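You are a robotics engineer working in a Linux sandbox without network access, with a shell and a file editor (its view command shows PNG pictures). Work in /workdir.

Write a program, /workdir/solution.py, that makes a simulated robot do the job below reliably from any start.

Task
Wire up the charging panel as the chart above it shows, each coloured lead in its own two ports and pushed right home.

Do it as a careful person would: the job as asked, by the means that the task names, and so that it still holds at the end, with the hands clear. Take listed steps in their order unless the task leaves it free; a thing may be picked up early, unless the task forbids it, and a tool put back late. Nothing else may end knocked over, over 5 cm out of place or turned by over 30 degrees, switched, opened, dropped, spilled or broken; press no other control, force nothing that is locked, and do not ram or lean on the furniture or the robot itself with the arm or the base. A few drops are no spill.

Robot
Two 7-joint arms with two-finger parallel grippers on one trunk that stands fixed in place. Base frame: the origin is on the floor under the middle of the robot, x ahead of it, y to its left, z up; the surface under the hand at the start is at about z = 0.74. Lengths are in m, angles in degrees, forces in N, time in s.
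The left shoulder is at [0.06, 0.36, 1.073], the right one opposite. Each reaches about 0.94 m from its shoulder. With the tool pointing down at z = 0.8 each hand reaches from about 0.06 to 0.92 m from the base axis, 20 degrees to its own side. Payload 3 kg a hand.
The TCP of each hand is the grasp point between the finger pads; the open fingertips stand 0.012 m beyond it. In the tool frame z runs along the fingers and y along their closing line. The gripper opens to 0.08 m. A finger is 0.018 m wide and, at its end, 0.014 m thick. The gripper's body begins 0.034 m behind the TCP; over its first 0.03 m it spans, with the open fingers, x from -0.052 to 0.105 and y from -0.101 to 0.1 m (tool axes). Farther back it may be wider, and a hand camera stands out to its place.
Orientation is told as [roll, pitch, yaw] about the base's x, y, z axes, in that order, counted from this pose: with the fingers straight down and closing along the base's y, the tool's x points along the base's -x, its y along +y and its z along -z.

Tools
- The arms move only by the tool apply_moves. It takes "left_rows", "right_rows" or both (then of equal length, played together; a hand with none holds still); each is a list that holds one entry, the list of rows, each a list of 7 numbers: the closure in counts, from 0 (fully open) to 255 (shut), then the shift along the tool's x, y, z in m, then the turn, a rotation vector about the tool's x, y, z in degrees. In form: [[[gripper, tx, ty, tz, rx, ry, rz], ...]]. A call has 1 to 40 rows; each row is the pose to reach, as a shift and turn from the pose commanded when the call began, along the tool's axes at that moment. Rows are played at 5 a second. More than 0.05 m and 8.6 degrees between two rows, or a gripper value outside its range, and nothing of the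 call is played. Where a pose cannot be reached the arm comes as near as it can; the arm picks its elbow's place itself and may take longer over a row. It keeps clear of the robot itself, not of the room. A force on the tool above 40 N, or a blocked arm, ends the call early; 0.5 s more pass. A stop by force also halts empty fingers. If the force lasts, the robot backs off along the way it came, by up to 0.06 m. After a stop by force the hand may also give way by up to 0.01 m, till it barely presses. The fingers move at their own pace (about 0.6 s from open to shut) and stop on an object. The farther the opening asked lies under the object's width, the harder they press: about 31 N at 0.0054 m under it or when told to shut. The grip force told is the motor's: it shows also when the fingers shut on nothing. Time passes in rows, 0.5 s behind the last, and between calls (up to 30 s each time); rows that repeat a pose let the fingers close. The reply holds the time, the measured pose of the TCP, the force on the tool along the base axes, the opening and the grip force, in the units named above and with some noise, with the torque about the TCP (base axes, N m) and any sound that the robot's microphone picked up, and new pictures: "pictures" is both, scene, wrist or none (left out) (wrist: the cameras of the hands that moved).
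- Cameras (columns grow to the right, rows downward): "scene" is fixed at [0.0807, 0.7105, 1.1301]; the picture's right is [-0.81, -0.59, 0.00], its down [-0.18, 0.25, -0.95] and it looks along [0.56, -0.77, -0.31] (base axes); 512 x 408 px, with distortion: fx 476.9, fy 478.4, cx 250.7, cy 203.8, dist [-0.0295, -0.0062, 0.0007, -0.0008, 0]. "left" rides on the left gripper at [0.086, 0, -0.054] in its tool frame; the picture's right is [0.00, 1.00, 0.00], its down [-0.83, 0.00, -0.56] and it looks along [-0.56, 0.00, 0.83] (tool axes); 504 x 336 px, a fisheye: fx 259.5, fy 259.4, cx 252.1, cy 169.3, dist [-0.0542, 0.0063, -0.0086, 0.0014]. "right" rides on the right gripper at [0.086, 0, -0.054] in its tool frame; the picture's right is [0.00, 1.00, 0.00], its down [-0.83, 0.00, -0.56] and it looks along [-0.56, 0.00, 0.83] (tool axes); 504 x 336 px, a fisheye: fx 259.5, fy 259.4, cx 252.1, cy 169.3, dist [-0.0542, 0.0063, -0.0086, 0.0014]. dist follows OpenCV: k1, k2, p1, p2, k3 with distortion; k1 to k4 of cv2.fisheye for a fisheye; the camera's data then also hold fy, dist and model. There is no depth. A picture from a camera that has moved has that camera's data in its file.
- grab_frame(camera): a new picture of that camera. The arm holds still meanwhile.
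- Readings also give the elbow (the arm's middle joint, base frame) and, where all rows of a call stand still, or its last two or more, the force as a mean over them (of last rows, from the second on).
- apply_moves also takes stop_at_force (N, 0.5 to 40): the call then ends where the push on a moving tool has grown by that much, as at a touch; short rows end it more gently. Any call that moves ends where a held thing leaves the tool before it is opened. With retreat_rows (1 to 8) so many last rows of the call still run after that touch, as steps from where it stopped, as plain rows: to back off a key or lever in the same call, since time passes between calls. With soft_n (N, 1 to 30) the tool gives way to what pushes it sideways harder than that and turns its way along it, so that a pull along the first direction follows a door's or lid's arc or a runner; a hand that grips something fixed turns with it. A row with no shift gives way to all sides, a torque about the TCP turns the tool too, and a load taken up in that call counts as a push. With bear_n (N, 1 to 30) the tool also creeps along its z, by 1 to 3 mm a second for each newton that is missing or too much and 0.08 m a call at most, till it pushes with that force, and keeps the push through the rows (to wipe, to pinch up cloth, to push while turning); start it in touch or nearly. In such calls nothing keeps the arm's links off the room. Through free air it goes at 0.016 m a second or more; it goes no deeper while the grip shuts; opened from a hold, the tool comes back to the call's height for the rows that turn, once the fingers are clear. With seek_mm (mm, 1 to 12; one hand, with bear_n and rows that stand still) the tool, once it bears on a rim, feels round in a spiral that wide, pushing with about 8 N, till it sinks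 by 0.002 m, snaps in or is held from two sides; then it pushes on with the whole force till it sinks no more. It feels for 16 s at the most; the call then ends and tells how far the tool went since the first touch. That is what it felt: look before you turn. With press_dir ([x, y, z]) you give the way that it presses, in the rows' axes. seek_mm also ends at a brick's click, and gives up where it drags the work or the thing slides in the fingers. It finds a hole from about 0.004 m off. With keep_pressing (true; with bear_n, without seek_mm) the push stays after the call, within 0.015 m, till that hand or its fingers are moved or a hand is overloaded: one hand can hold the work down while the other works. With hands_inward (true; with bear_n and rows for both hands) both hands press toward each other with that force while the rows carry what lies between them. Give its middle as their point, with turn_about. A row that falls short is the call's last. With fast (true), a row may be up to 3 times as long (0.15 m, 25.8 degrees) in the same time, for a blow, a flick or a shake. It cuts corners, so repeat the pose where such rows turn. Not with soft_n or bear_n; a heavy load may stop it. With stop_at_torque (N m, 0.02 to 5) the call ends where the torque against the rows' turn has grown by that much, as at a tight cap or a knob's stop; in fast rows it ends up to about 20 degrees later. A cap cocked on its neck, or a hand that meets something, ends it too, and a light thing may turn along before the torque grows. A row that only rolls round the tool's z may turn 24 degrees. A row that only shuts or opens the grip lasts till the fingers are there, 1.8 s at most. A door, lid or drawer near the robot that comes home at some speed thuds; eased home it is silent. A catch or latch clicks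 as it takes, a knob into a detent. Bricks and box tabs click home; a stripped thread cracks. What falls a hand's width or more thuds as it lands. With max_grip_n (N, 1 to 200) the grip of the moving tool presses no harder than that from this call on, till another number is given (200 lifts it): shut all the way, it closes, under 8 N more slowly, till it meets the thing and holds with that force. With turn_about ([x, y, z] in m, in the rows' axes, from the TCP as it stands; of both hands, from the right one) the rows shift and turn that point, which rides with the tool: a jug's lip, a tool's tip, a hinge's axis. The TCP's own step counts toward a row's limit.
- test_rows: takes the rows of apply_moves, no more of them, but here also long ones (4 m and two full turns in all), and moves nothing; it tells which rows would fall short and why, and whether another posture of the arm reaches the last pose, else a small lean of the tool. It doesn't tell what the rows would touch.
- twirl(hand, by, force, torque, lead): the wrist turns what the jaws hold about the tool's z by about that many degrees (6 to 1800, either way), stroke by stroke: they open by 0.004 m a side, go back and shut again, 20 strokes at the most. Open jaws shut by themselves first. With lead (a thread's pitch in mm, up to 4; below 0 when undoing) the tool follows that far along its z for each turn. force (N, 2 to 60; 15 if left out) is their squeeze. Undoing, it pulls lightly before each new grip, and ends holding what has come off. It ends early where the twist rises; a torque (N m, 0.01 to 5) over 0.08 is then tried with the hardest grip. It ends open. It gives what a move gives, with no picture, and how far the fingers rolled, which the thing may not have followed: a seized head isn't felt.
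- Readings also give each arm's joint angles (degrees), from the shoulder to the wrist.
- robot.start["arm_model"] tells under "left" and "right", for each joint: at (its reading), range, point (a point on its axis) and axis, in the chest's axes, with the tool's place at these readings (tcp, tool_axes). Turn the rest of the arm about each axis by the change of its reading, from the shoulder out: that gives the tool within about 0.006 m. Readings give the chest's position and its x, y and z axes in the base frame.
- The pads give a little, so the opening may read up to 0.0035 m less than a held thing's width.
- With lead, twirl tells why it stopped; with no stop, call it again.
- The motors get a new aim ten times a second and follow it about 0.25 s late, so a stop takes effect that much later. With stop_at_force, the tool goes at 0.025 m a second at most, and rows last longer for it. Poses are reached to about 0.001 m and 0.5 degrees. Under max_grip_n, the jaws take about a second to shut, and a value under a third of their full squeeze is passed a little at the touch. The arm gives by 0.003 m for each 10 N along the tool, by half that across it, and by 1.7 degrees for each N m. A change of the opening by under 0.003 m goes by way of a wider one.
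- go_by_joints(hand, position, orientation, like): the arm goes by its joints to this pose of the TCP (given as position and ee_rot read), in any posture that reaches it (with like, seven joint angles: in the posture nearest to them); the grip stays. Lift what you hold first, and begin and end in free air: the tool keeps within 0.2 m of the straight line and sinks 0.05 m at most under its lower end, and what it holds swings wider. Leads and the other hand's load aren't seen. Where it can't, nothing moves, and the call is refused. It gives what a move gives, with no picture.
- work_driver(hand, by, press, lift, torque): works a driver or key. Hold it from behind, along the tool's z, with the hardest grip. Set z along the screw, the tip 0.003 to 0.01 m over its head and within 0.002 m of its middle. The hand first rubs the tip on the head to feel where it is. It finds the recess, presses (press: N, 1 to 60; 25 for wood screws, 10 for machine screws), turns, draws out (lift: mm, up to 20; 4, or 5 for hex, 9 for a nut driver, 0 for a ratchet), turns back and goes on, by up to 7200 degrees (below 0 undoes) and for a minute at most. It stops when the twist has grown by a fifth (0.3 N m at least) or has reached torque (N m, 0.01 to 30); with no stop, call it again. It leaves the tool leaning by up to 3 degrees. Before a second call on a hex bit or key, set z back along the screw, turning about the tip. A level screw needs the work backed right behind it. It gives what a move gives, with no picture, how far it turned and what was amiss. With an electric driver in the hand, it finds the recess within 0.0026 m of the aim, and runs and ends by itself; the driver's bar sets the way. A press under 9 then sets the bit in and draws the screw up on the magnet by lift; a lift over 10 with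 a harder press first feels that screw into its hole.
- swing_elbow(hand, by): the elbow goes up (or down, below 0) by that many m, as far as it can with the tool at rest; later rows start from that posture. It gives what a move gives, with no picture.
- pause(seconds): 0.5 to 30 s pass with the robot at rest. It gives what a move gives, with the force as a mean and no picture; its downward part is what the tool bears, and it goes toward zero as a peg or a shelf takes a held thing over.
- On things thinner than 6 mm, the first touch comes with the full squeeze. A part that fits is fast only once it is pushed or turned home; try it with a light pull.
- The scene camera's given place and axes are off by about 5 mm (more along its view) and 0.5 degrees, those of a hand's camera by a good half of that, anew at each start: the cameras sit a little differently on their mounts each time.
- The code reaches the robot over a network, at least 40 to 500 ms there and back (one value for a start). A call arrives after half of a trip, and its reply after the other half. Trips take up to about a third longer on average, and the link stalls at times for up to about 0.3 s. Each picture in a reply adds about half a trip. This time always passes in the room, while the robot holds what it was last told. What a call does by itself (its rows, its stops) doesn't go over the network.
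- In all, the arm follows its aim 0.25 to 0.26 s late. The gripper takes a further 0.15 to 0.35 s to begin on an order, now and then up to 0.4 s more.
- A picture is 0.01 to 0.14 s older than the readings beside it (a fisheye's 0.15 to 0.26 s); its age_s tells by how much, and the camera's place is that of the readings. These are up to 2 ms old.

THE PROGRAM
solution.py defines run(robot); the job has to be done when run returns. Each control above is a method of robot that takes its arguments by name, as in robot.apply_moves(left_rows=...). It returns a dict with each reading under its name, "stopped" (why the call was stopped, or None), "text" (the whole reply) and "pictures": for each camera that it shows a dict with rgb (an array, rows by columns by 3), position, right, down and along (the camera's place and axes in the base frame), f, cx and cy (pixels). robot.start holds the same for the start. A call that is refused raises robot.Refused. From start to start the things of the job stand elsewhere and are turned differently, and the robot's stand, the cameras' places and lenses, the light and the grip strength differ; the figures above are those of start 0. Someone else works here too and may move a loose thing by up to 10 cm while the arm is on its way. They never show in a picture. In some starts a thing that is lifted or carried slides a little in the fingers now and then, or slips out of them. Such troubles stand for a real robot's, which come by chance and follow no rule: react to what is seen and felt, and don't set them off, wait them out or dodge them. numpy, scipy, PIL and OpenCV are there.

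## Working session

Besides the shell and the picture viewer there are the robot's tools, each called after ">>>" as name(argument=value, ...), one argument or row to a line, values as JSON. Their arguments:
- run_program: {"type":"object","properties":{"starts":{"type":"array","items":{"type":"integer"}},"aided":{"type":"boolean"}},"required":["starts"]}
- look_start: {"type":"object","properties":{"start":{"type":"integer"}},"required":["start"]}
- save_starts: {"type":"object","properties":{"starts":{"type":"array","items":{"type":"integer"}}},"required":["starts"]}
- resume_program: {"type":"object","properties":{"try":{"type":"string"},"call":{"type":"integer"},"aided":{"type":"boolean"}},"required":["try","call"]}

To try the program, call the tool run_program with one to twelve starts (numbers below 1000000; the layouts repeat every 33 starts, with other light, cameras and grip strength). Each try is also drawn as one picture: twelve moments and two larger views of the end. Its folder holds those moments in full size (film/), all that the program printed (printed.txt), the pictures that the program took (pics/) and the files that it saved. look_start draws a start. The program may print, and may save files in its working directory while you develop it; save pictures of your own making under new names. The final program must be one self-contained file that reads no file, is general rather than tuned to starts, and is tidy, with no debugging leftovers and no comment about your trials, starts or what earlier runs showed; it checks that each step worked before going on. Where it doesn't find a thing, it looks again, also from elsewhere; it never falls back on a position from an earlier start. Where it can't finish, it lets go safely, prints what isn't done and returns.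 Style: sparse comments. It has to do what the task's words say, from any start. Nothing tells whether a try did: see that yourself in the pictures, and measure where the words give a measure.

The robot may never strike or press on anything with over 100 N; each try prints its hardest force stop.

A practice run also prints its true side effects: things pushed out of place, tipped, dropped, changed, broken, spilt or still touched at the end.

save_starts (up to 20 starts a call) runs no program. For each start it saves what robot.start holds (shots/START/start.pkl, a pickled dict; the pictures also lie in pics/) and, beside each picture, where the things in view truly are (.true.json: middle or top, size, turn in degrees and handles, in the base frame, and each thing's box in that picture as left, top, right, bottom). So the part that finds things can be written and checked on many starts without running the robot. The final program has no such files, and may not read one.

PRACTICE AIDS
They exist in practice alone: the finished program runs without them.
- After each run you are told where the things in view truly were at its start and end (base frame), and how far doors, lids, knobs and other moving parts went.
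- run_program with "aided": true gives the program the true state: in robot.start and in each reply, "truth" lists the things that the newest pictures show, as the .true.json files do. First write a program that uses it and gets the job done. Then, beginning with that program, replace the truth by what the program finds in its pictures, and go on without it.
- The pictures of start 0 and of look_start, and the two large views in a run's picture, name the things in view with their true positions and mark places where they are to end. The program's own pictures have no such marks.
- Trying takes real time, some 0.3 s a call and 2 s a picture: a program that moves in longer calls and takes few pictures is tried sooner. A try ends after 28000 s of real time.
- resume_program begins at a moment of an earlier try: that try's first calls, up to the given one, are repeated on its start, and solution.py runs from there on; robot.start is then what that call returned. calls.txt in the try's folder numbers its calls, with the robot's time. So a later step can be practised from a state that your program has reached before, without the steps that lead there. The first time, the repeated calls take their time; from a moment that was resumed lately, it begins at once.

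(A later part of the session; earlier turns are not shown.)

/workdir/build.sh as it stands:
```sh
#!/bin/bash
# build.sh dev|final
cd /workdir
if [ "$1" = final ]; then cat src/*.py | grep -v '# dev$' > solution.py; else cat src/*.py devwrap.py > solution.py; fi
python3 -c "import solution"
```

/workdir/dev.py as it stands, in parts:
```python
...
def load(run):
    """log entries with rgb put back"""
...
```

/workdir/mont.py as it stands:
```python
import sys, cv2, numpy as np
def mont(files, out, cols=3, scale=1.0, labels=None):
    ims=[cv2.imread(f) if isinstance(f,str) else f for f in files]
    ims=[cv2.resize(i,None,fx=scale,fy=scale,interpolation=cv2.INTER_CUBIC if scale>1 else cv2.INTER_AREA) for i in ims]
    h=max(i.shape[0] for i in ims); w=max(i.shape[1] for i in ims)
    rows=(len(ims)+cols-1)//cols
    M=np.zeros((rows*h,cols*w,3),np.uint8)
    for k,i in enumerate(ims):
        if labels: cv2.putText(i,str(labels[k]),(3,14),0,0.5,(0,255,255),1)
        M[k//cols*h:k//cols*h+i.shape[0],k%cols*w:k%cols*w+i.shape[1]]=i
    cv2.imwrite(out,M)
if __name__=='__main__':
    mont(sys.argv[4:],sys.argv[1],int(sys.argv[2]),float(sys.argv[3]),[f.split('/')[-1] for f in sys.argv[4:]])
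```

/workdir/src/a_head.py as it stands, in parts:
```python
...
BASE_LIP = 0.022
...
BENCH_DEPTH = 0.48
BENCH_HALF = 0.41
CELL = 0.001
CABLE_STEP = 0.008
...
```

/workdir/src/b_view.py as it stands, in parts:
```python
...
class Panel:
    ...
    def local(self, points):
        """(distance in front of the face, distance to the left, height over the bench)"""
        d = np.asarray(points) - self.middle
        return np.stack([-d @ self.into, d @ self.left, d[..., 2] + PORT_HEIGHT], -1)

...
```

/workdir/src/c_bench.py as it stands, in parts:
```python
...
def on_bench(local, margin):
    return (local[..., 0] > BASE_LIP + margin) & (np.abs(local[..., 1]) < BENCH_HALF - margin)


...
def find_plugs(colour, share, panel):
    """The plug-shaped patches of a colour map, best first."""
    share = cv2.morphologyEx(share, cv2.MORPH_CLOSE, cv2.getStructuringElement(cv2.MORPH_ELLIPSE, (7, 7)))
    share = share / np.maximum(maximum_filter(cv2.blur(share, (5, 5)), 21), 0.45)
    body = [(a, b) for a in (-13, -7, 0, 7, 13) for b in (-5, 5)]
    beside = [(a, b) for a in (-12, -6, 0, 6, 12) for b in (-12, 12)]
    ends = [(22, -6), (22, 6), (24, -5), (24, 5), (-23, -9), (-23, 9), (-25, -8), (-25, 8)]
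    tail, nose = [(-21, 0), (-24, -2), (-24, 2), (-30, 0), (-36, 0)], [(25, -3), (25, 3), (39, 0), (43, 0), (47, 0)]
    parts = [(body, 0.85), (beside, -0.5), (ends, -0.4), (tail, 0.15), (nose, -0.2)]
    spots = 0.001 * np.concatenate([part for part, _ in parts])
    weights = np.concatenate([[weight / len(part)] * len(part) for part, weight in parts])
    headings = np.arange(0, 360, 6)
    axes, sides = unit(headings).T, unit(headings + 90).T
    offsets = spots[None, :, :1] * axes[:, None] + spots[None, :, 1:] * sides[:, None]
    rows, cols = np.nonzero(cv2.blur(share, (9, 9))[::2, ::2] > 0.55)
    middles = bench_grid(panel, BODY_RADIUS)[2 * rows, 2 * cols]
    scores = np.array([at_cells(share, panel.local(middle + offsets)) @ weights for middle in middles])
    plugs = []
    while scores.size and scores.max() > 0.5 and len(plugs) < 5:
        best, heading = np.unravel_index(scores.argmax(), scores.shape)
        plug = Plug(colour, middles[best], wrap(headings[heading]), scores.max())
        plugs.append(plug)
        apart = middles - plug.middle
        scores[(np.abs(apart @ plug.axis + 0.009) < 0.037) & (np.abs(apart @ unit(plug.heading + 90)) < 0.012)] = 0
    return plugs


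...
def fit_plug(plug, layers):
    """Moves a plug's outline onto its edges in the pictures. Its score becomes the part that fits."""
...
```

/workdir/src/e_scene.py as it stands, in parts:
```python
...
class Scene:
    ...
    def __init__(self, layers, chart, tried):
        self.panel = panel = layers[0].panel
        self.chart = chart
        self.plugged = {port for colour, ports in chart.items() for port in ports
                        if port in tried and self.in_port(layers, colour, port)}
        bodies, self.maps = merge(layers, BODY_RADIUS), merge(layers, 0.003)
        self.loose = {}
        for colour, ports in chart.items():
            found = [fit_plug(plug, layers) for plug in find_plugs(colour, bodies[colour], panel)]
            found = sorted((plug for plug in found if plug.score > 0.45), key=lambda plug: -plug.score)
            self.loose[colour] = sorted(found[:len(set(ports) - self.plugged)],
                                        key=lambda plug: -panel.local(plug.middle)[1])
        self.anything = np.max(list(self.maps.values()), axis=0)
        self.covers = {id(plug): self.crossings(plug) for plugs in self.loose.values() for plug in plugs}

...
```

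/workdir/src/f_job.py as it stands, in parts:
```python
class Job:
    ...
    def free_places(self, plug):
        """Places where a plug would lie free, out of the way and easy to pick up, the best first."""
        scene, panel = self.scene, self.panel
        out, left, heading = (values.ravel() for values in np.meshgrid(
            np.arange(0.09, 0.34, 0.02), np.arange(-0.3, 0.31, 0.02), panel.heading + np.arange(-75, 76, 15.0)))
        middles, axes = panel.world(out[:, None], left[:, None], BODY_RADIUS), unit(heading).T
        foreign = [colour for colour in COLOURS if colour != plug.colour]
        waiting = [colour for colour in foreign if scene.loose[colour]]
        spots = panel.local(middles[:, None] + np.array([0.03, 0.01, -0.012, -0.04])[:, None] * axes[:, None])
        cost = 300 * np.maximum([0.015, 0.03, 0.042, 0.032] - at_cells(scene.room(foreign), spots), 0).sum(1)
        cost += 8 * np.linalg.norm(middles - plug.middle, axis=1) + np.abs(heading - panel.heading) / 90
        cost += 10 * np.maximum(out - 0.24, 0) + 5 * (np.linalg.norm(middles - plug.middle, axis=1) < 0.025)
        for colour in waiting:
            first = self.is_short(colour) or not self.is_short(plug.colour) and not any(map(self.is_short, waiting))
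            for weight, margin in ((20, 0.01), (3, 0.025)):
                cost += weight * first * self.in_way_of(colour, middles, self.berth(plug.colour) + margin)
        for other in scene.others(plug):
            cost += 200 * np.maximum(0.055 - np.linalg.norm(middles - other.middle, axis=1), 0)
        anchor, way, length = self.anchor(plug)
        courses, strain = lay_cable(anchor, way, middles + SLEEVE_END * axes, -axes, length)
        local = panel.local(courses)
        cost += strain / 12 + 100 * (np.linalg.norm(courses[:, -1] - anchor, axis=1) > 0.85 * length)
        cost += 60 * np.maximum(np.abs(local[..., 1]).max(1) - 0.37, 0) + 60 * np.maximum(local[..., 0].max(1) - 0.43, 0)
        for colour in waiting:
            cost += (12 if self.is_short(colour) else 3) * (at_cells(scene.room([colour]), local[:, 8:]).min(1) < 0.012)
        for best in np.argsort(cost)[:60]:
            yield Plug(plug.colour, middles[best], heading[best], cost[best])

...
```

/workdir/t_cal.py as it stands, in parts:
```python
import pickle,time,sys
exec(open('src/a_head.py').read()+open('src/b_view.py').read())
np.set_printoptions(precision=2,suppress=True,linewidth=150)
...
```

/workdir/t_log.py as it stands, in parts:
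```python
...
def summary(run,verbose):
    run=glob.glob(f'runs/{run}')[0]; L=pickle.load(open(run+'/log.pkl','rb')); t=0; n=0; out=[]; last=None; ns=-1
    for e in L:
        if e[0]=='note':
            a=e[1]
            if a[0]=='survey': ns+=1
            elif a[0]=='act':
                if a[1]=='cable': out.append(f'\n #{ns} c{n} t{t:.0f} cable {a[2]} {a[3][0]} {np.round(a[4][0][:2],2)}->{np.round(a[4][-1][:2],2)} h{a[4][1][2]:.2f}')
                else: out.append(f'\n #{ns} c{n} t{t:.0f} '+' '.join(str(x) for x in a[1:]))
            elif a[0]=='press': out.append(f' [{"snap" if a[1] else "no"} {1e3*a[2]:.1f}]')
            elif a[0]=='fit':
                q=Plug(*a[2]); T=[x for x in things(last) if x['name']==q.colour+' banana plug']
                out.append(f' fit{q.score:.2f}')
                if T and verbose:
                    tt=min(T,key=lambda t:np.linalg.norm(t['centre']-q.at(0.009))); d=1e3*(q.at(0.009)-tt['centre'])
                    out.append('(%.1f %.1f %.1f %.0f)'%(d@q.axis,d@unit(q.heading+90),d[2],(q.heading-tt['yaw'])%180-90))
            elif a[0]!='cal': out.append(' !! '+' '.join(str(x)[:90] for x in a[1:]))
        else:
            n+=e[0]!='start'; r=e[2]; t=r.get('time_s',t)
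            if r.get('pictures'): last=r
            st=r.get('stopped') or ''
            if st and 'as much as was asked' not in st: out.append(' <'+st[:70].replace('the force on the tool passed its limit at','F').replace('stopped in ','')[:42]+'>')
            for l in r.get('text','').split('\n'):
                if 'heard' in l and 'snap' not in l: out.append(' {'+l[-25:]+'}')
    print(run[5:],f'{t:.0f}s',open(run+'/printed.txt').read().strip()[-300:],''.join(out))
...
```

View /workdir/v/m.png

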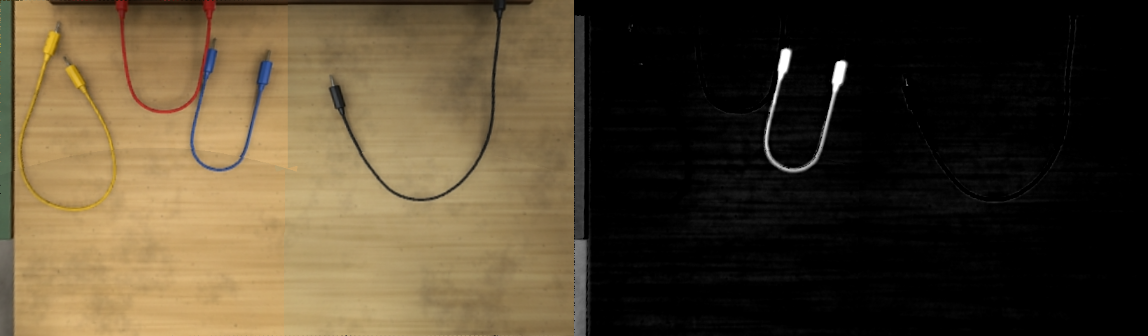

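```bash
cd /workdir && python3 - <<'EOF'
def sub(f,a,b):
    s=open(f).read(); assert s.count(a)==1,(f,a,s.count(a)); open(f,'w').write(s.replace(a,b))
sub('src/a_head.py','BENCH_HALF = 0.41\n','BENCH_HALF = 0.43\nBENCH_LEFT_EDGE = 0.387\n')
sub('src/c_bench.py','''    return (local[..., 0] > BASE_LIP + margin) & (np.abs(local[..., 1]) < BENCH_HALF - margin)''','''    return (local[..., 0] > BASE_LIP + margin) & (local[..., 1] < BENCH_LEFT_EDGE - margin)''')
sub('src/c_bench.py','and len(plugs) < 5:','and len(plugs) < 4:')
sub('src/e_scene.py','''            found = [fit_plug(plug, layers) for plug in find_plugs(colour, bodies[colour], panel)]
            found = sorted((plug for plug in found if plug.score > 0.45), key=lambda plug: -plug.score)
''','''            fitted = [(fit_plug(plug, layers), plug.score) for plug in find_plugs(colour, bodies[colour], panel)]
            fitted = [plug._replace(score=plug.score * shape) for plug, shape in fitted]
            found = sorted((plug for plug in fitted if plug.score > 0.45), key=lambda plug: -plug.score)
''')
sub('src/f_job.py','np.abs(local[..., 1]).max(1) - 0.37, 0)','np.abs(local[..., 1]).max(1) - 0.35, 0)')
sub('t_log.py',"""            if st and 'as much as was asked' not in st:""","""            if st and 'as much as was asked' not in st and 'it sank and' not in st:""")
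EOF
./build.sh dev; cat > brief.sh <<'EOF'
#!/bin/bash
# only the lines of interest
python3 t_log.py "$@" | awk '/^0/{if(l)print l; l=""; print; next} /!!|<|\{|again/{if(l)print l; l=""; print; next} /cable/{l=l" "$1":"substr($5,1,3)($NF>"h0.2"?"^":($NF=="h0.02"?"_":"~")); next} {l=l" "$1":P"$7} END{if(l)print l}' | cut -c1-260
EOF
chmod +x brief.sh; ./brief.sh 010_start4 010_start6
```

```text
010_start4 620s All four leads are in their ports and pushed home. 
 #0:yel~ #1:red^ #2:P1 #3:P2 #4:bla~ #5:blu^
 #6 c111 t275 plug blue right 6 fit0.98(2.4 1.2 -4.1 1) [no -3.2] [snap -5.2] !! a hand fell short of its goal
 #7:P5 #8:bla~ #9:P0 #10:P4 #11:bla~ #12:P7 #13:P3
010_start6 576s All four leads are in their ports and pushed home. 
 #0:yel~ #1:red^ #2:P1 #3:P2 #4:P7 #5:blu^ #6:P6 #7:P5 #8:P3 #9:yel_ #10:yel~ #11:P0 #12:P4
```

>>> run_program(
  starts=[1,7,9,13,14,15,16,17],
  aided=true,
)

```text
start 1: the program ran to its end; ended at 649 s after 242 calls; force stops 0; side effects: none; picture: runs/013_start1/film.png
truly, at the start (base frame, m): red patch lead middle [0.588, -0.021, 0.743]; red banana plug middle [0.7, -0.027, 0.747], turned 67.0 degrees; red banana plug middle [0.664, -0.099, 0.747], turned 65.0 degrees; yellow patch lead middle [0.564, 0.206, 0.743]; yellow banana plug middle [0.682, 0.323, 0.747], turned 107.0 degrees; yellow banana plug middle [0.727, 0.174, 0.747], turned 107.0 degrees; blue patch lead middle [0.648, 0.056, 0.743]; blue banana plug middle [0.749, 0.099, 0.747], turned 90.0 degrees; blue banana plug middle [0.752, 0.019, 0.747], turned 94.0 degrees; black patch lead middle [0.58, -0.183, 0.743]; black banana plug middle [0.732, -0.118, 0.747], turned 85.0 degrees; black banana plug middle [0.718, -0.273, 0.747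], turned 85.0 degrees; wet cell middle [0.6, -0.452, 0.792], turned -94.0 degrees; wet cell middle [0.705, -0.452, 0.792], turned -88.0 degrees
truly, at the end (base frame, m): red patch lead middle [0.691, 0.2, 0.778]; red banana plug middle [0.793, 0.254, 0.786], turned 90.0 degrees; red banana plug middle [0.793, 0.145, 0.786], turned 90.0 degrees; yellow patch lead middle [0.68, 0.134, 0.76]; yellow banana plug middle [0.793, 0.312, 0.786], turned 90.0 degrees; yellow banana plug middle [0.793, -0.043, 0.786], turned 90.0 degrees; blue patch lead middle [0.691, -0.155, 0.775]; blue banana plug middle [0.793, -0.101, 0.786], turned 90.0 degrees; blue banana plug middle [0.792, -0.208, 0.786], turned 90.0 degrees; black patch lead middle [0.679, -0.09, 0.759]; black banana plug middle [0.793, 0.087, 0.786], turned 90.0 degrees; black banana plug middle [0.793, -0.266, 0.786], turned 90.0 degrees; bulb middle [0.56, 0.6, 0.773], turned 90.0 degrees; wet cell middle [0.6, -0.537, 0.792], turned -87.0 degrees; blue cell carrier middle [0.695, -0.772, 0.812], turned -90.0 degrees; wet cell middle [0.705, -0.537, 0.792], turned 86.0 degrees
All four leads are in their ports and pushed home.

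start 7: the program ran to its end; ended at 642 s after 242 calls; force stops 0; side effects: none; picture: runs/013_start7/film.png
truly, at the start (base frame, m): red patch lead middle [0.574, -0.039, 0.743]; red banana plug middle [0.656, 0.035, 0.747], turned 111.0 degrees; red banana plug middle [0.684, -0.04, 0.747], turned 111.0 degrees; yellow patch lead middle [0.456, 0.147, 0.743]; yellow banana plug middle [0.579, 0.259, 0.747], turned 104.0 degrees; yellow banana plug middle [0.617, 0.107, 0.748], turned 104.0 degrees; blue patch lead middle [0.599, 0.116, 0.743]; blue banana plug middle [0.701, 0.157, 0.747], turned 90.0 degrees; blue banana plug middle [0.702, 0.077, 0.747], turned 90.0 degrees; black patch lead middle [0.495, -0.097, 0.744]; black banana plug middle [0.658, -0.118, 0.748], turned 54.0 degrees; black banana plug middle [0.569, -0.247, 0.747], turned 54.0 degrees; wet cell middle [0.55, -0.403, 0.792], turned -94.0 degrees
truly, at the end (base frame, m): red patch lead middle [0.642, 0.25, 0.776]; red banana plug middle [0.743, 0.304, 0.786], turned 90.0 degrees; red banana plug middle [0.743, 0.195, 0.786], turned 90.0 degrees; yellow patch lead middle [0.63, 0.182, 0.76]; yellow banana plug middle [0.741, 0.361, 0.786], turned 90.0 degrees; yellow banana plug middle [0.743, 0.006, 0.786], turned 90.0 degrees; blue patch lead middle [0.641, -0.105, 0.778]; blue banana plug middle [0.743, -0.051, 0.786], turned 89.0 degrees; blue banana plug middle [0.743, -0.159, 0.786], turned 90.0 degrees; black patch lead middle [0.63, -0.04, 0.76]; black banana plug middle [0.743, 0.137, 0.786], turned 90.0 degrees; black banana plug middle [0.743, -0.216, 0.786], turned 90.0 degrees; bulb middle [0.51, 0.65, 0.773], turned 90.0 degrees; lamp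 globe middle [0.675, 0.625, 0.774], turned 90.0 degrees; blue cell carrier middle [0.645, -0.723, 0.812], turned -90.0 degrees; wire guard middle [0.61, 0.54, 0.783], turned 90.0 degrees
All four leads are in their ports and pushed home.

start 9: the program ran to its end; ended at 578 s after 218 calls; force stops 0; side effects: none; picture: runs/013_start9/film.png
truly, at the start (base frame, m): red patch lead middle [0.579, -0.173, 0.743]; red banana plug middle [0.689, -0.159, 0.747], turned 76.0 degrees; red banana plug middle [0.669, -0.237, 0.747], turned 76.0 degrees; yellow patch lead middle [0.576, 0.04, 0.744]; yellow banana plug middle [0.692, 0.157, 0.747], turned 108.0 degrees; yellow banana plug middle [0.74, 0.008, 0.747], turned 106.0 degrees; blue patch lead middle [0.622, -0.06, 0.744]; blue banana plug middle [0.729, -0.035, 0.748], turned 81.0 degrees; blue banana plug middle [0.719, -0.115, 0.747], turned 83.0 degrees; black patch lead middle [0.488, -0.278, 0.743]; black banana plug middle [0.653, -0.289, 0.747], turned 58.0 degrees; black banana plug middle [0.57, -0.421, 0.747], turned 58.0 degrees; swivel hook middle [0.555, 0.345, 0.767], turned -90.0 degrees; wire guard middle [0.66, 0.34, 0.783], turned 90.0 degrees; wet cell middle [0.6, -0.603, 0.792], turned -94.0 degrees; bulb middle [0.56, 0.45, 0.773], turned 90.0 degrees
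truly, at the end (base frame, m): red patch lead middle [0.692, 0.049, 0.777]; red banana plug middle [0.793, 0.103, 0.786], turned 90.0 degrees; red banana plug middle [0.793, -0.006, 0.786], turned 90.0 degrees; yellow patch lead middle [0.68, -0.016, 0.76]; yellow banana plug middle [0.793, 0.161, 0.786], turned 90.0 degrees; yellow banana plug middle [0.793, -0.194, 0.786], turned 90.0 degrees; blue patch lead middle [0.691, -0.305, 0.777]; blue banana plug middle [0.793, -0.251, 0.786], turned 90.0 degrees; blue banana plug middle [0.792, -0.358, 0.786], turned 90.0 degrees; black patch lead middle [0.679, -0.24, 0.76]; black banana plug middle [0.793, -0.063, 0.786], turned 90.0 degrees; black banana plug middle [0.793, -0.416, 0.786], turned 90.0 degrees; wet cell middle [0.6, -0.687, 0.792], turned -87.0 degrees; wet cell middle [0.6, -0.603, 0.792], turned -94.0 degrees; dry cell middle [0.59, 0.74, 0.765], turned -65.0 degrees; wet cell middle [0.705, -0.687, 0.792], turned 86.0 degrees
All four leads are in their ports and pushed home.

start 13: the program ran to its end; ended at 571 s after 236 calls; force stops 0; side effects: none; picture: runs/013_start13/film.png
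truly, at the start (base frame, m): red patch lead middle [0.578, -0.01, 0.743]; red banana plug middle [0.689, -0.008, 0.747], turned 70.0 degrees; red banana plug middle [0.661, -0.083, 0.747], turned 69.0 degrees; yellow patch lead middle [0.514, 0.235, 0.743]; yellow banana plug middle [0.66, 0.315, 0.747], turned 91.0 degrees; yellow banana plug middle [0.661, 0.159, 0.747], turned 91.0 degrees; blue patch lead middle [0.568, 0.037, 0.745]; blue banana plug middle [0.645, 0.114, 0.747], turned 116.0 degrees; blue banana plug middle [0.68, 0.043, 0.748], turned 111.0 degrees; black patch lead middle [0.534, -0.138, 0.743]; black banana plug middle [0.698, -0.16, 0.747], turned 54.0 degrees; black banana plug middle [0.607, -0.286, 0.747], turned 54.0 degrees; wet cell middle [0.655, -0.452, 0.792], turned -88.0 degrees; wet cell middle [0.55, -0.453, 0.792], turned -94.0 degrees; wire guard middle [0.61, 0.49, 0.783], turned 90.0 degrees; swivel hook middle [0.505, 0.495, 0.767], turned -90.0 degrees
truly, at the end (base frame, m): red patch lead middle [0.641, 0.2, 0.777]; red banana plug middle [0.743, 0.254, 0.786], turned 90.0 degrees; red banana plug middle [0.743, 0.145, 0.786], turned 90.0 degrees; yellow patch lead middle [0.63, 0.134, 0.759]; yellow banana plug middle [0.743, 0.311, 0.786], turned 90.0 degrees; yellow banana plug middle [0.743, -0.044, 0.786], turned 90.0 degrees; blue patch lead middle [0.642, -0.155, 0.772]; blue banana plug middle [0.743, -0.102, 0.786], turned 90.0 degrees; blue banana plug middle [0.743, -0.209, 0.786], turned 90.0 degrees; black patch lead middle [0.628, -0.091, 0.76]; black banana plug middle [0.743, 0.086, 0.786], turned 91.0 degrees; black banana plug middle [0.743, -0.266, 0.786], turned 90.0 degrees; bulb middle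 [0.51, 0.6, 0.773], turned 90.0 degrees; wet cell middle [0.55, -0.537, 0.792], turned -87.0 degrees; lamp globe middle [0.675, 0.575, 0.774], turned 90.0 degrees; blue cell carrier middle [0.645, -0.773, 0.812], turned -90.0 degrees
All four leads are in their ports and pushed home.

start 14: the program ran to its end; ended at 651 s after 249 calls; force stops 0; side effects: none; picture: runs/013_start14/film.png
truly, at the start (base frame, m): red patch lead middle [0.631, -0.148, 0.743]; red banana plug middle [0.736, -0.112, 0.747], turned 88.0 degrees; red banana plug middle [0.733, -0.192, 0.747], turned 88.0 degrees; yellow patch lead middle [0.571, 0.119, 0.743]; yellow banana plug middle [0.698, 0.226, 0.747], turned 102.0 degrees; yellow banana plug middle [0.73, 0.073, 0.747], turned 102.0 degrees; blue patch lead middle [0.606, -0.048, 0.743]; blue banana plug middle [0.688, 0.026, 0.747], turned 111.0 degrees; blue banana plug middle [0.717, -0.049, 0.747], turned 111.0 degrees; black patch lead middle [0.57, -0.368, 0.743]; black banana plug middle [0.704, -0.27, 0.747], turned 98.0 degrees; black banana plug middle [0.725, -0.425, 0.747], turned 98.0 degrees; wet cell middle [0.6, -0.553, 0.792], turned -94.0 degrees; swivel hook middle [0.555, 0.395, 0.767], turned -90.0 degrees; wet cell middle [0.705, -0.552, 0.792], turned -88.0 degrees; wire guard middle [0.66, 0.39, 0.783], turned 90.0 degrees
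truly, at the end (base frame, m): red patch lead middle [0.691, 0.099, 0.778]; red banana plug middle [0.793, 0.153, 0.786], turned 90.0 degrees; red banana plug middle [0.793, 0.044, 0.786], turned 90.0 degrees; yellow patch lead middle [0.679, 0.035, 0.76]; yellow banana plug middle [0.793, 0.211, 0.786], turned 90.0 degrees; yellow banana plug middle [0.793, -0.143, 0.786], turned 90.0 degrees; blue patch lead middle [0.691, -0.255, 0.777]; blue banana plug middle [0.793, -0.201, 0.786], turned 90.0 degrees; blue banana plug middle [0.793, -0.308, 0.786], turned 90.0 degrees; black patch lead middle [0.68, -0.191, 0.759]; black banana plug middle [0.793, -0.013, 0.786], turned 90.0 degrees; black banana plug middle [0.793, -0.366, 0.786], turned 90.0 degrees; wet cell middle [0.6, -0.637, 0.792], turned -87.0 degrees; wet cell middle [0.6, -0.553, 0.792], turned -94.0 degrees; dry cell middle [0.59, 0.79, 0.765], turned -65.0 degrees; wet cell middle [0.705, -0.637, 0.792], turned 86.0 degrees
All four leads are in their ports and pushed home.

start 15: the program ran to its end; ended at 1628 s after 588 calls; force stops 0; side effects: none; picture: runs/013_start15/film.png
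truly, at the start (base frame, m): red patch lead middle [0.508, -0.142, 0.743]; red banana plug middle [0.602, -0.083, 0.747], turned 101.0 degrees; red banana plug middle [0.617, -0.162, 0.747], turned 101.0 degrees; yellow patch lead middle [0.551, 0.092, 0.744]; yellow banana plug middle [0.695, 0.172, 0.747], turned 91.0 degrees; yellow banana plug middle [0.7, 0.016, 0.747], turned 90.0 degrees; blue patch lead middle [0.602, 0.022, 0.743]; blue banana plug middle [0.706, 0.061, 0.747], turned 89.0 degrees; blue banana plug middle [0.705, -0.019, 0.747], turned 89.0 degrees; black patch lead middle [0.53, -0.401, 0.743]; black banana plug middle [0.674, -0.318, 0.747], turned 92.0 degrees; black banana plug middle [0.678, -0.474, 0.747], turned 92.0 degrees; swivel hook middle [0.505, 0.345, 0.767], turned -90.0 degrees
truly, at the end (base frame, m): red patch lead middle [0.645, 0.049, 0.764]; red banana plug middle [0.743, 0.104, 0.786], turned 90.0 degrees; red banana plug middle [0.743, -0.005, 0.786], turned 90.0 degrees; yellow patch lead middle [0.634, -0.025, 0.765]; yellow banana plug middle [0.743, 0.162, 0.786], turned -90.0 degrees; yellow banana plug middle [0.743, -0.193, 0.786], turned 90.0 degrees; blue patch lead middle [0.642, -0.303, 0.792]; blue banana plug middle [0.743, -0.358, 0.786], turned -90.0 degrees; blue banana plug middle [0.743, -0.251, 0.786], turned -90.0 degrees; black patch lead middle [0.629, -0.239, 0.761]; black banana plug middle [0.743, -0.063, 0.786], turned 90.0 degrees; black banana plug middle [0.743, -0.416, 0.786], turned 90.0 degrees; wet cell middle [0.55, -0.687, 0.792], turned -87.0 degrees; wet cell middle [0.55, -0.602, 0.792], turned -94.0 degrees; wet cell middle [0.655, -0.687, 0.792], turned 86.0 degrees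; dry cell middle [0.54, 0.74, 0.765], turned -65.0 degrees
All four leads are in their ports and pushed home.

start 16: the program ran to its end; ended at 679 s after 287 calls; force stops 0; side effects: none; picture: runs/013_start16/film.png
truly, at the start (base frame, m): red patch lead middle [0.616, -0.204, 0.743]; red banana plug middle [0.712, -0.148, 0.747], turned 99.0 degrees; red banana plug middle [0.724, -0.227, 0.747], turned 99.0 degrees; yellow patch lead middle [0.554, 0.128, 0.743]; yellow banana plug middle [0.707, 0.192, 0.747], turned 84.0 degrees; yellow banana plug middle [0.692, 0.037, 0.747], turned 84.0 degrees; blue patch lead middle [0.589, -0.041, 0.743]; blue banana plug middle [0.695, -0.008, 0.747], turned 86.0 degrees; blue banana plug middle [0.689, -0.088, 0.747], turned 86.0 degrees; black patch lead middle [0.59, -0.335, 0.743]; black banana plug middle [0.74, -0.265, 0.747], turned 87.0 degrees; black banana plug middle [0.731, -0.421, 0.747], turned 87.0 degrees; wet cell middle [0.6, -0.603, 0.792], turned -94.0 degrees; wet cell middle [0.705, -0.602, 0.792], turned -88.0 degrees; wire guard middle [0.66, 0.34, 0.783], turned 90.0 degrees; swivel hook middle [0.555, 0.345, 0.767], turned -90.0 degrees
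truly, at the end (base frame, m): red patch lead middle [0.692, 0.049, 0.777]; red banana plug middle [0.793, 0.103, 0.786], turned 90.0 degrees; red banana plug middle [0.793, -0.006, 0.786], turned 90.0 degrees; yellow patch lead middle [0.68, -0.015, 0.759]; yellow banana plug middle [0.793, 0.161, 0.786], turned 90.0 degrees; yellow banana plug middle [0.793, -0.193, 0.786], turned 90.0 degrees; blue patch lead middle [0.692, -0.308, 0.775]; blue banana plug middle [0.793, -0.251, 0.786], turned 90.0 degrees; blue banana plug middle [0.793, -0.359, 0.786], turned 90.0 degrees; black patch lead middle [0.679, -0.24, 0.76]; black banana plug middle [0.793, -0.063, 0.786], turned 90.0 degrees; black banana plug middle [0.793, -0.416, 0.786], turned 90.0 degrees; wet cell middle [0.6, -0.687, 0.792], turned -87.0 degrees; wet cell middle [0.6, -0.603, 0.792], turned -94.0 degrees; dry cell middle [0.59, 0.74, 0.765], turned -65.0 degrees; wet cell middle [0.705, -0.687, 0.792], turned 86.0 degrees
All four leads are in their ports and pushed home.

start 17: the program ran to its end; ended at 608 s after 215 calls; force stops 1, the hardest at 40 N; side effects: none; picture: runs/013_start17/film.png
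truly, at the start (base frame, m): red patch lead middle [0.548, 0.036, 0.743]; red banana plug middle [0.653, 0.069, 0.747], turned 90.0 degrees; red banana plug middle [0.648, 0.011, 0.747], turned 97.0 degrees; yellow patch lead middle [0.587, 0.247, 0.743]; yellow banana plug middle [0.723, 0.342, 0.747], turned 97.0 degrees; yellow banana plug middle [0.741, 0.187, 0.747], turned 97.0 degrees; blue patch lead middle [0.651, 0.061, 0.743]; blue banana plug middle [0.753, 0.103, 0.747], turned 92.0 degrees; blue banana plug middle [0.755, 0.023, 0.747], turned 92.0 degrees; black patch lead middle [0.595, -0.102, 0.743]; black banana plug middle [0.749, -0.04, 0.747], turned 84.0 degrees; black banana plug middle [0.73, -0.195, 0.747], turned 83.0 degrees; wet cell middle [0.705, -0.452, 0.792], turned -88.0 degrees; wet cell middle [0.6, -0.453, 0.792], turned -94.0 degrees; wet cell middle [0.81, -0.452, 0.792], turned 94.0 degrees; wet cell middle [0.705, -0.537, 0.792], turned 86.0 degrees
truly, at the end (base frame, m): red patch lead middle [0.692, 0.199, 0.776]; red banana plug middle [0.793, 0.254, 0.786], turned 90.0 degrees; red banana plug middle [0.793, 0.144, 0.786], turned 90.0 degrees; yellow patch lead middle [0.679, 0.134, 0.76]; yellow banana plug middle [0.793, 0.311, 0.786], turned 90.0 degrees; yellow banana plug middle [0.793, -0.044, 0.786], turned 90.0 degrees; blue patch lead middle [0.691, -0.155, 0.776]; blue banana plug middle [0.793, -0.101, 0.786], turned 90.0 degrees; blue banana plug middle [0.793, -0.208, 0.786], turned 90.0 degrees; black patch lead middle [0.679, -0.091, 0.759]; black banana plug middle [0.793, 0.086, 0.786], turned 91.0 degrees; black banana plug middle [0.793, -0.266, 0.786], turned 90.0 degrees; bulb middle [0.56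, 0.6, 0.773], turned 90.0 degrees; wet cell middle [0.6, -0.537, 0.792], turned -87.0 degrees; lamp globe middle [0.725, 0.575, 0.774], turned 90.0 degrees; swivel hook middle [0.555, 0.495, 0.767], turned -90.0 degrees
All four leads are in their ports and pushed home.
```

```bash
cd /workdir && ./brief.sh '013_*'; python3 t_log.py 013_start7 | grep plug | cut -c1-150
```

```text
013_start1 649s All four leads are in their ports and pushed home.  !! right [ -5.  10. -29. 118.   6.  53. -38.]
 #1:yel~ #2:red^ #3:P1 #4:P2 #5:bla~ #6:blu^ #7:P6
 #8 c140 t386 plug blue right 5 fit0.83(9.8 0.8 -5.0 -0) !! the blue plug is not where it was
 #9 c151 t417 plug blue right 5 fit0.90(3.1 1.6 -1.3 0) [snap -3.2] !! right [  8.  15. -44. 116.  13.  55. -43.]
 #10 c170 t466 plug black right 7 fit1.00(0.4 0.9 -1.5 1) [snap -1.6] !! right [-39.  10.   5. 118.  -1.  53. -34.]
 #11:P3 #12:P0 #13:P4
013_start13 571s All four leads are in their ports and pushed home.  !! right [ 19.  16. -56. 117.  17.  55. -45.]
 #1:bla~
 #2 c37 t93 cable blue r [0.23 0.02]->[ 0.25 -0.2 ] h0.28 !! right [-38.  10.   4. 117.  -1.  54. -33.]
 #3 c54 t139 plug blue right 6 fit0.94(0.8 0.4 -0.4 -0) [snap -2.5] !! right [ 16.  14. -52. 118.  14.  54. -43.]
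 #4 c73 t186 plug blue right 5 fit0.92(0.6 0.1 0.2 -0) [snap -0.4] !! right [ 25.  19. -62. 116.  21.  56. -48.]
 #5:yel~ #6:red^ #7:P1 #8:P2 #9:P0 #10:P4
 #11 c198 t480 plug black right 7 fit1.00(2.1 -0.7 -1.2 -0) [no 3.6] [snap -1.6] !! right [-48.   9.  15. 118.  -3.  53. -31.]
 #12 c218 t523 plug black left 3 fit1.00(1.5 -0.3 -1.0 1) [snap -0.9] !! left [ 36.  35. -79. 115.  39.  63. -60.]
013_start14 651s All four leads are in their ports and pushed home.  !! right [ -5.  10. -29. 118.   6.  54. -38.]
 #1:yel~ #2:red^ #3:P1 #4:P2 #5:bla~ #6:blu^ #7:P6
 #8 c140 t368 plug blue right 5 fit0.92(3.9 1.2 -1.4 1) [snap -3.4] !! right [ 19.  16. -56. 118.  16.  54. -45.]
 #9:bla~ #10:P7
 #11 c194 t500 plug black right 3 fit1.00(0.6 1.2 -0.8 -1) [snap -1.8] !! right [ -8.  10. -27. 118.   6.  53. -38.]
 #12:P0
 #13 c231 t600 plug yellow right 4 fit1.00(0.9 0.6 -1.5 0) [snap -1.3] !! right [-13.  10. -22. 117.   5.  54. -37.]
013_start15 1628s All four leads are in their ports and pushed home.  !! right [ 28.  20. -66. 117.  23.  56. -49.]
 #1:blu~ #2:yel~
 #3 c54 t148 cable red r [ 0.29 -0.02]->[0.25 0.17] h0.28 !! right [ 15.  14. -51. 118.  14.  54. -43.]
 #4:P1 #5:P2 #6:bla~
 #7 c124 t336 cable blue r [0.39 0.23]->[ 0.25 -0.18] h0.28 !! the blue cable is no longer there !! right [-79.  12.  48. 118. -11.  54. -26.]
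 #8 c135 t373 cable blue r [0.39 0.23]->[ 0.25 -0.18] h0.28 !! the blue cable is no longer there !! right [-88.  16.  57. 117. -17.  55. -22.]
 #9 c146 t412 cable blue r [0.39 0.23]->[ 0.25 -0.18] h0.28 !! the blue cable is no longer there !! right [-73.  12.  41. 118.  -9.  53. -27.]
 #10 c157 t450 cable blue l [0.39 0.22]->[0.38 0.16] h0.02 !! the blue cable is no longer there
 #11 c167 t479 cable blue l [0.39 0.23]->[0.38 0.16] h0.02 !! the blue cable is no longer there
 #12 c177 t510 cable blue r [0.39 0.23]->[ 0.25 -0.18] h0.28 !! the blue cable is no longer there !! right [-87.  17.  56. 117. -18.  54. -21.]
 #13 c188 t548 cable blue r [0.39 0.23]->[ 0.25 -0.18] h0.28 !! the blue cable is no longer there !! right [-73.  12.  41. 118.  -9.  53. -27.]
 #14:bla~ #15:P7
 #16 c234 t669 cable blue r [0.39 0.23]->[ 0.25 -0.18] h0.28 !! the blue cable is no longer there !! right [-81.  14.  50. 117. -12.  54. -25.]
 #17 c245 t708 cable blue r [0.39 0.23]->[ 0.25 -0.18] h0.28 !! the blue cable is no longer there !! right [-73.  12.  41. 117.  -9.  54. -27.]
 #18 c256 t744 cable blue r [0.39 0.23]->[ 0.25 -0.18] h0.28 !! the blue cable is no longer there !! right [-72.  13.  40. 116. -10.  54. -27.]
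 #19 c267 t779 cable blue r [0.39 0.23]->[ 0.25 -0.18] h0.28 !! right [-151.  -22.  113.  117.   24.   56.  -50.]
 #20:blu_
 #22 c303 t884 cable blue r [ 0.17 -0.12]->[ 0.15 -0.15] h0.02 !! right [-38.  10.   5. 117.  -1.  54. -33.]
 #23:yel_ #24:blu_
 #25 c352 t996 cable black r [ 0.13 -0.07]->[ 0.24 -0.09] h0.02 !! right [-37.   9.   4. 118.  -1.  53. -33.]
 #26:bla~ #27:yel_
 #28 c402 t1117 plug yellow right 0 fit1.00(1.1 1.5 -0.8 1) [snap -2.0] !! right [ 26.  19. -63. 117.  21.  56. -48.]
 #29:yel_ #30:blu^
 #31 c453 t1254 plug blue right 6 fit0.98(0.4 2.1 -0.1 -0) [no 5.1] [no 3.1] !! right [ 19.  16. -56. 117.  16.  55. -45.]
 #32 c473 t1315 again 6 right [snap -1.8]
 #33 c484 t1346 plug blue right 5 fit0.88(0.9 1.2 -0.5 -0) [snap -1.4] !! right [ 24.  19. -61. 116.  20.  56. -47.]
 #34:P4
 #35 c522 t1459 plug black right 3 fit1.00(0.2 1.3 -0.9 -0) [no 27.5] !! a hand fell short of its goal !! right [   9.   26.    7.  100.  164.  -32. -154.]
 #36:bla~
 #37 c570 t1576 plug black right 3 fit1.00(0.5 0.6 -0.9 0) [snap -1.2] !! right [ 28.  22. -66. 117.  23.  57. -50.]
013_start16 679s All four leads are in their ports and pushed home.  !! right [  8.  13. -43. 117.  11.  54. -41.]
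 #1:bla~ #2:blu^ #3:P6
 #4 c72 t181 cable blue r [ 0.14 -0.15]->[ 0.19 -0.16] h0.07 !! right [ -8.  10. -27. 118.   6.  53. -38.]
 #5:blu~
 #6 c107 t255 plug blue right 5 fit0.94(1.6 1.3 -0.6 -2) [snap -2.7] !! right [ 22.  18. -59. 117.  18.  55. -46.]
 #7:yel~
 #8 c143 t340 cable red r [ 0.24 -0.08]->[0.25 0.18] h0.28 !! right [  5.  13. -41. 116.  10.  54. -41.]
 #9:P1 #10:P2 #11:P0 #12:bla~
 #13 c231 t542 plug yellow right 4 fit1.00(0.3 0.5 -0.8 0) [snap -1.2] !! right [-44.  10.  12. 117.  -3.  54. -32.]
 #14 c250 t587 plug black right 7 fit1.00(-0.0 0.9 -0.8 -0) [snap -2.2] !! right [-55.  10.  22. 118.  -5.  53. -31.]
 #15 c269 t630 plug black right 3 fit1.00(1.9 1.5 -1.0 1) [snap -2.2] !! right [ 26.  20. -64. 116.  22.  56. -48.]
013_start17 608s All four leads are in their ports and pushed home.  !! right [  4.  13. -40. 118.  10.  53. -41.]
 #1:yel~ #2:red^ #3:P1 #4:P2 #5:P7
 #6 c108 t312 cable blue r [0.2  0.04]->[ 0.25 -0.18] h0.28 !! right [  9.  14. -45. 116.  12.  55. -42.]
 #7:P6
 #8 c143 t409 plug blue right 5 fit0.92(2.0 0.0 -1.5 -0) [snap -2.2] !! right [  4.  12. -39. 117.   9.  54. -40.]
 #9:P3 #10:P0
 #11 c198 t557 plug yellow left 4 fit0.96(0.6 -0.5 -1.2 0) <row 12 (left hand): the force on the tool > [snap -0.3]
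013_start7 642s All four leads are in their ports and pushed home.  !! right [  4.  12. -40. 117.  10.  54. -41.]
 #1:bla~
 #2 c37 t100 plug yellow left 0 fit1.00(0.7 0.6 0.4 0) [snap -0.4] !! a hand fell short of its goal !! left [-150.  -38.  131.  105. -111.  -33.  118.]
 #3:red^ #4:P1 #5:P2 #6:yel~ #7:blu^ #8:P6
 #9 c170 t461 plug blue right 5 fit0.85(1.3 1.9 -0.7 0) [snap -2.2] !! right [ 11.  14. -47. 117.  13.  55. -43.]
 #10:P7 #11:P3 #12:P4
013_start9 578s All four leads are in their ports and pushed home.  !! right [ -0.  11. -34. 118.   7.  54. -39.]
 #1:bla~
 #2 c37 t96 cable blue r [0.23 0.07]->[ 0.25 -0.21] h0.29 !! right [ -2.  11. -33. 118.   8.  53. -39.]
 #3:red^ #4:P1 #5:P2
 #6 c106 t283 plug blue right 6 fit1.00(1.4 0.3 -1.4 -1) [snap -1.3] !! right [ -8.  10. -26. 118.   6.  53. -38.]
 #7 c125 t344 plug blue right 5 fit0.90(1.7 1.0 -1.5 2) [snap -3.2] !! right [  8.  13. -43. 118.  11.  54. -41.]
 #8:P0
 #9 c162 t434 plug yellow right 4 fit0.98(0.3 -0.3 -1.2 -1) [snap -0.0] !! right [-59.  10.  27. 118.  -6.  53. -30.]
 #10 c181 t483 plug black right 7 fit1.00(0.3 0.8 -1.5 1) [snap -0.5] !! right [-106.   48.   86.  114.  -51.   71.   -1.]
 #11 c200 t530 plug black right 3 fit1.00(-0.3 0.9 -0.9 1) [snap -0.0] !! right [ 26.  20. -64. 117.  22.  56. -49.]
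 #2 c37 t100 plug yellow left 0 fit1.00(0.7 0.6 0.4 0) [snap -0.4] !! a hand fell short of its goal !! left [-150.  -38.  131.  105. -111.  -33.  118.
 #4 c82 t221 plug red left 1 fit0.94(2.3 -0.3 -1.2 -3) [no -1.1] [snap -3.8]
 #5 c101 t284 plug red left 2 fit1.00(1.0 0.3 -0.3 -1) [snap -0.9]
 #8 c152 t417 plug blue right 6 fit0.98(1.3 1.4 -1.1 -1) [snap -1.9]
 #9 c170 t461 plug blue right 5 fit0.85(1.3 1.9 -0.7 0) [snap -2.2] !! right [ 11.  14. -47. 117.  13.  55. -43.]
 #10 c189 t506 plug black right 7 fit1.00(1.1 -0.2 -1.6 1) [snap -2.0]
 #11 c207 t549 plug black left 3 fit0.98(0.6 0.4 -0.3 -0) [snap -1.1]
 #12 c225 t596 plug yellow left 4 fit1.00(1.6 -0.4 -0.9 1) [snap -2.5]
```

```bash
cd /workdir && cat > t_jt.py <<'EOF'
from dev import *
L=[e for e in pickle.load(open(glob.glob(f'runs/{sys.argv[1]}')[0]+'/log.pkl','rb')) if e[0]!='note']; h=sys.argv[2]
for i in range(int(sys.argv[3]),int(sys.argv[4])+1):
    r=L[i][2]
    if L[i][0]=='test_rows': print(i,'test',r['text'][:100]); continue
    print(i,np.round(r[h+'_position'],3),np.round(r[h+'_ee_rot']).astype(int),np.round(r[h+'_joint angles']).astype(int),np.round(r[h+'_wrist_force']).astype(int),'OUT'*('out of reach' in r['text']),'snap'*('snap' in r['text']))
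EOF
python3 t_jt.py 013_start7 left 36 53; echo; python3 t_jt.py 013_start15 right 521 540; python3 t_show.py 5 2.9 013_start15:1:38 ; python3 - <<'EOF'
import cv2; print(cv2.imread('/workdir/v/m.png').shape)
EOF
```

```text
36 [0.54 0.68 1.  ] [0 0 0] [-80  14  48 117 -13  54 -25] [0 0 0]  
37 test every row is in reach
38 [0.556 0.252 0.94 ] [  0 -28  15] [-76 -20  97 150  25   6  15] [0 0 0]  
39 [0.557 0.255 0.861] [  0 -28  14] [-116  -22  137  149   25   -8   16] [0 0 0]  
40 [0.558 0.253 0.805] [  0 -28  14] [-132  -30  154  146   20  -16   21] [-1  0  1]  
41 [0.558 0.255 0.778] [  0 -28  14] [-135  -34  155  145   14  -19   27] [-1  0  0]  
42 [0.559 0.254 0.762] [  0 -28  14] [-135  -38  155  144   10  -20   32] [0 0 1]  
43 [0.559 0.255 0.755] [ -1 -28  14] [-134  -39  152  143    0  -21   41] [1 0 0]  
44 [0.559 0.255 0.755] [  0 -28  14] [-134  -39  152  143    0  -20   41] [-1  0  0]  
45 [0.66  0.361 0.82 ] [  0 -28   0] [-161  -39  148  113  -97  -21  101] [ 1  0 -1]  
46 [0.691 0.361 0.793] [  0 -28   0] [-156  -51  140  102  -95  -27  107] [ 0 -1  0]  
47 [0.691 0.363 0.794] [  0 -28   0] [-156  -50  141  102  -95  -28  107] [-1  0 -1]  
48 [0.722 0.361 0.793] [  0 -28   0] [-155  -58  136   90 -100  -33  119] [-7  1  1] OUT snap
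49 [0.722 0.362 0.793] [  0 -28   0] [-155  -58  136   90 -100  -33  119] [0 0 0]  
50 [0.717 0.361 0.812] [  0 -28   0] [-155  -55  136   93 -102  -33  119] [0 0 0] OUT 
51 [0.715 0.362 0.833] [  0 -29  -1] [-154  -52  135   94 -102  -34  118] [-1  0  1] OUT 
52 [0.715 0.362 0.833] [  0 -29  -1] [-154  -52  135   94 -102  -34  118] [0 0 0]  
53 [0.705 0.362 0.862] [  0 -30  -1] [-152  -48  133   99 -104  -33  118] [ 0 -1  0]  

521 [ 0.539 -0.68   1.001] [0 0 0] [-32   9  -1 118   0  53 -34] [0 0 0]  
522 test every row is in reach
523 [ 0.511 -0.197  0.94 ] [  0 -28  65] [  0  -3  20 148  56  25 -95] [ 0  0 -1]  
524 [ 0.513 -0.198  0.859] [  0 -28  65] [   0   11   21  144   73   16 -114] [1 0 0]  
525 [ 0.512 -0.2    0.806] [  0 -28  65] [  -1   21   23  140   85   12 -130] [ 0 -1  0]  
526 [ 0.512 -0.198  0.777] [  0 -28  65] [  -1   27   23  136   92   10 -137] [0 0 0]  
527 [ 0.51  -0.198  0.762] [  0 -28  65] [  -2   30   24  134   98    9 -144] [-1 -1  0]  
528 [ 0.511 -0.198  0.755] [  0 -28  65] [  -2   31   24  133   99    9 -146] [ 0  1 -1]  
529 [ 0.512 -0.198  0.756] [  0 -28  65] [  -2   31   24  134   98    9 -145] [0 0 0]  
530 [ 0.66  -0.062  0.818] [  0 -28   0] [  34   54    1   73  149  -33 -123] [1 1 0]  
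531 [ 0.689 -0.065  0.794] [  1 -28   0] [  35   62   -6   61  162  -33 -134] [-1 -1  0]  
532 [ 0.688 -0.065  0.794] [  1 -28   0] [  35   62   -6   61  162  -33 -134] [ 0  0 -1] OUT 
533 [ 0.693 -0.066  0.793] [  1 -29   0] [  35   63   -6   61  162  -33 -134] [ 0  0 -1] OUT 
534 [ 0.682 -0.066  0.793] [  0 -29   0] [  36   61   -7   64  161  -32 -132] [ 0  1 -1]  
535 [ 0.686 -0.065  0.794] [  0 -29   0] [  35   62   -6   62  161  -33 -133] [0 0 0] OUT 
536 [ 0.686 -0.065  0.793] [  0 -29   0] [  35   62   -6   62  161  -33 -133] [ 0  0 -1]  
537 [ 0.677 -0.065  0.822] [  0 -29   0] [  36   57   -6   68  160  -33 -132] [0 0 0]  
538 [ 0.677 -0.066  0.832] [  0 -29   0] [  35   55   -5   69  160  -33 -132] [0 0 0] OUT 
539 [ 0.677 -0.066  0.832] [  0 -29   0] [  35   55   -5   69  160  -33 -132] [0 1 0]  
540 [ 0.668 -0.068  0.861] [  0 -30   0] [  38   50   -8   73  163  -33 -134] [0 0 0]  
(1456, 1585, 3)
```

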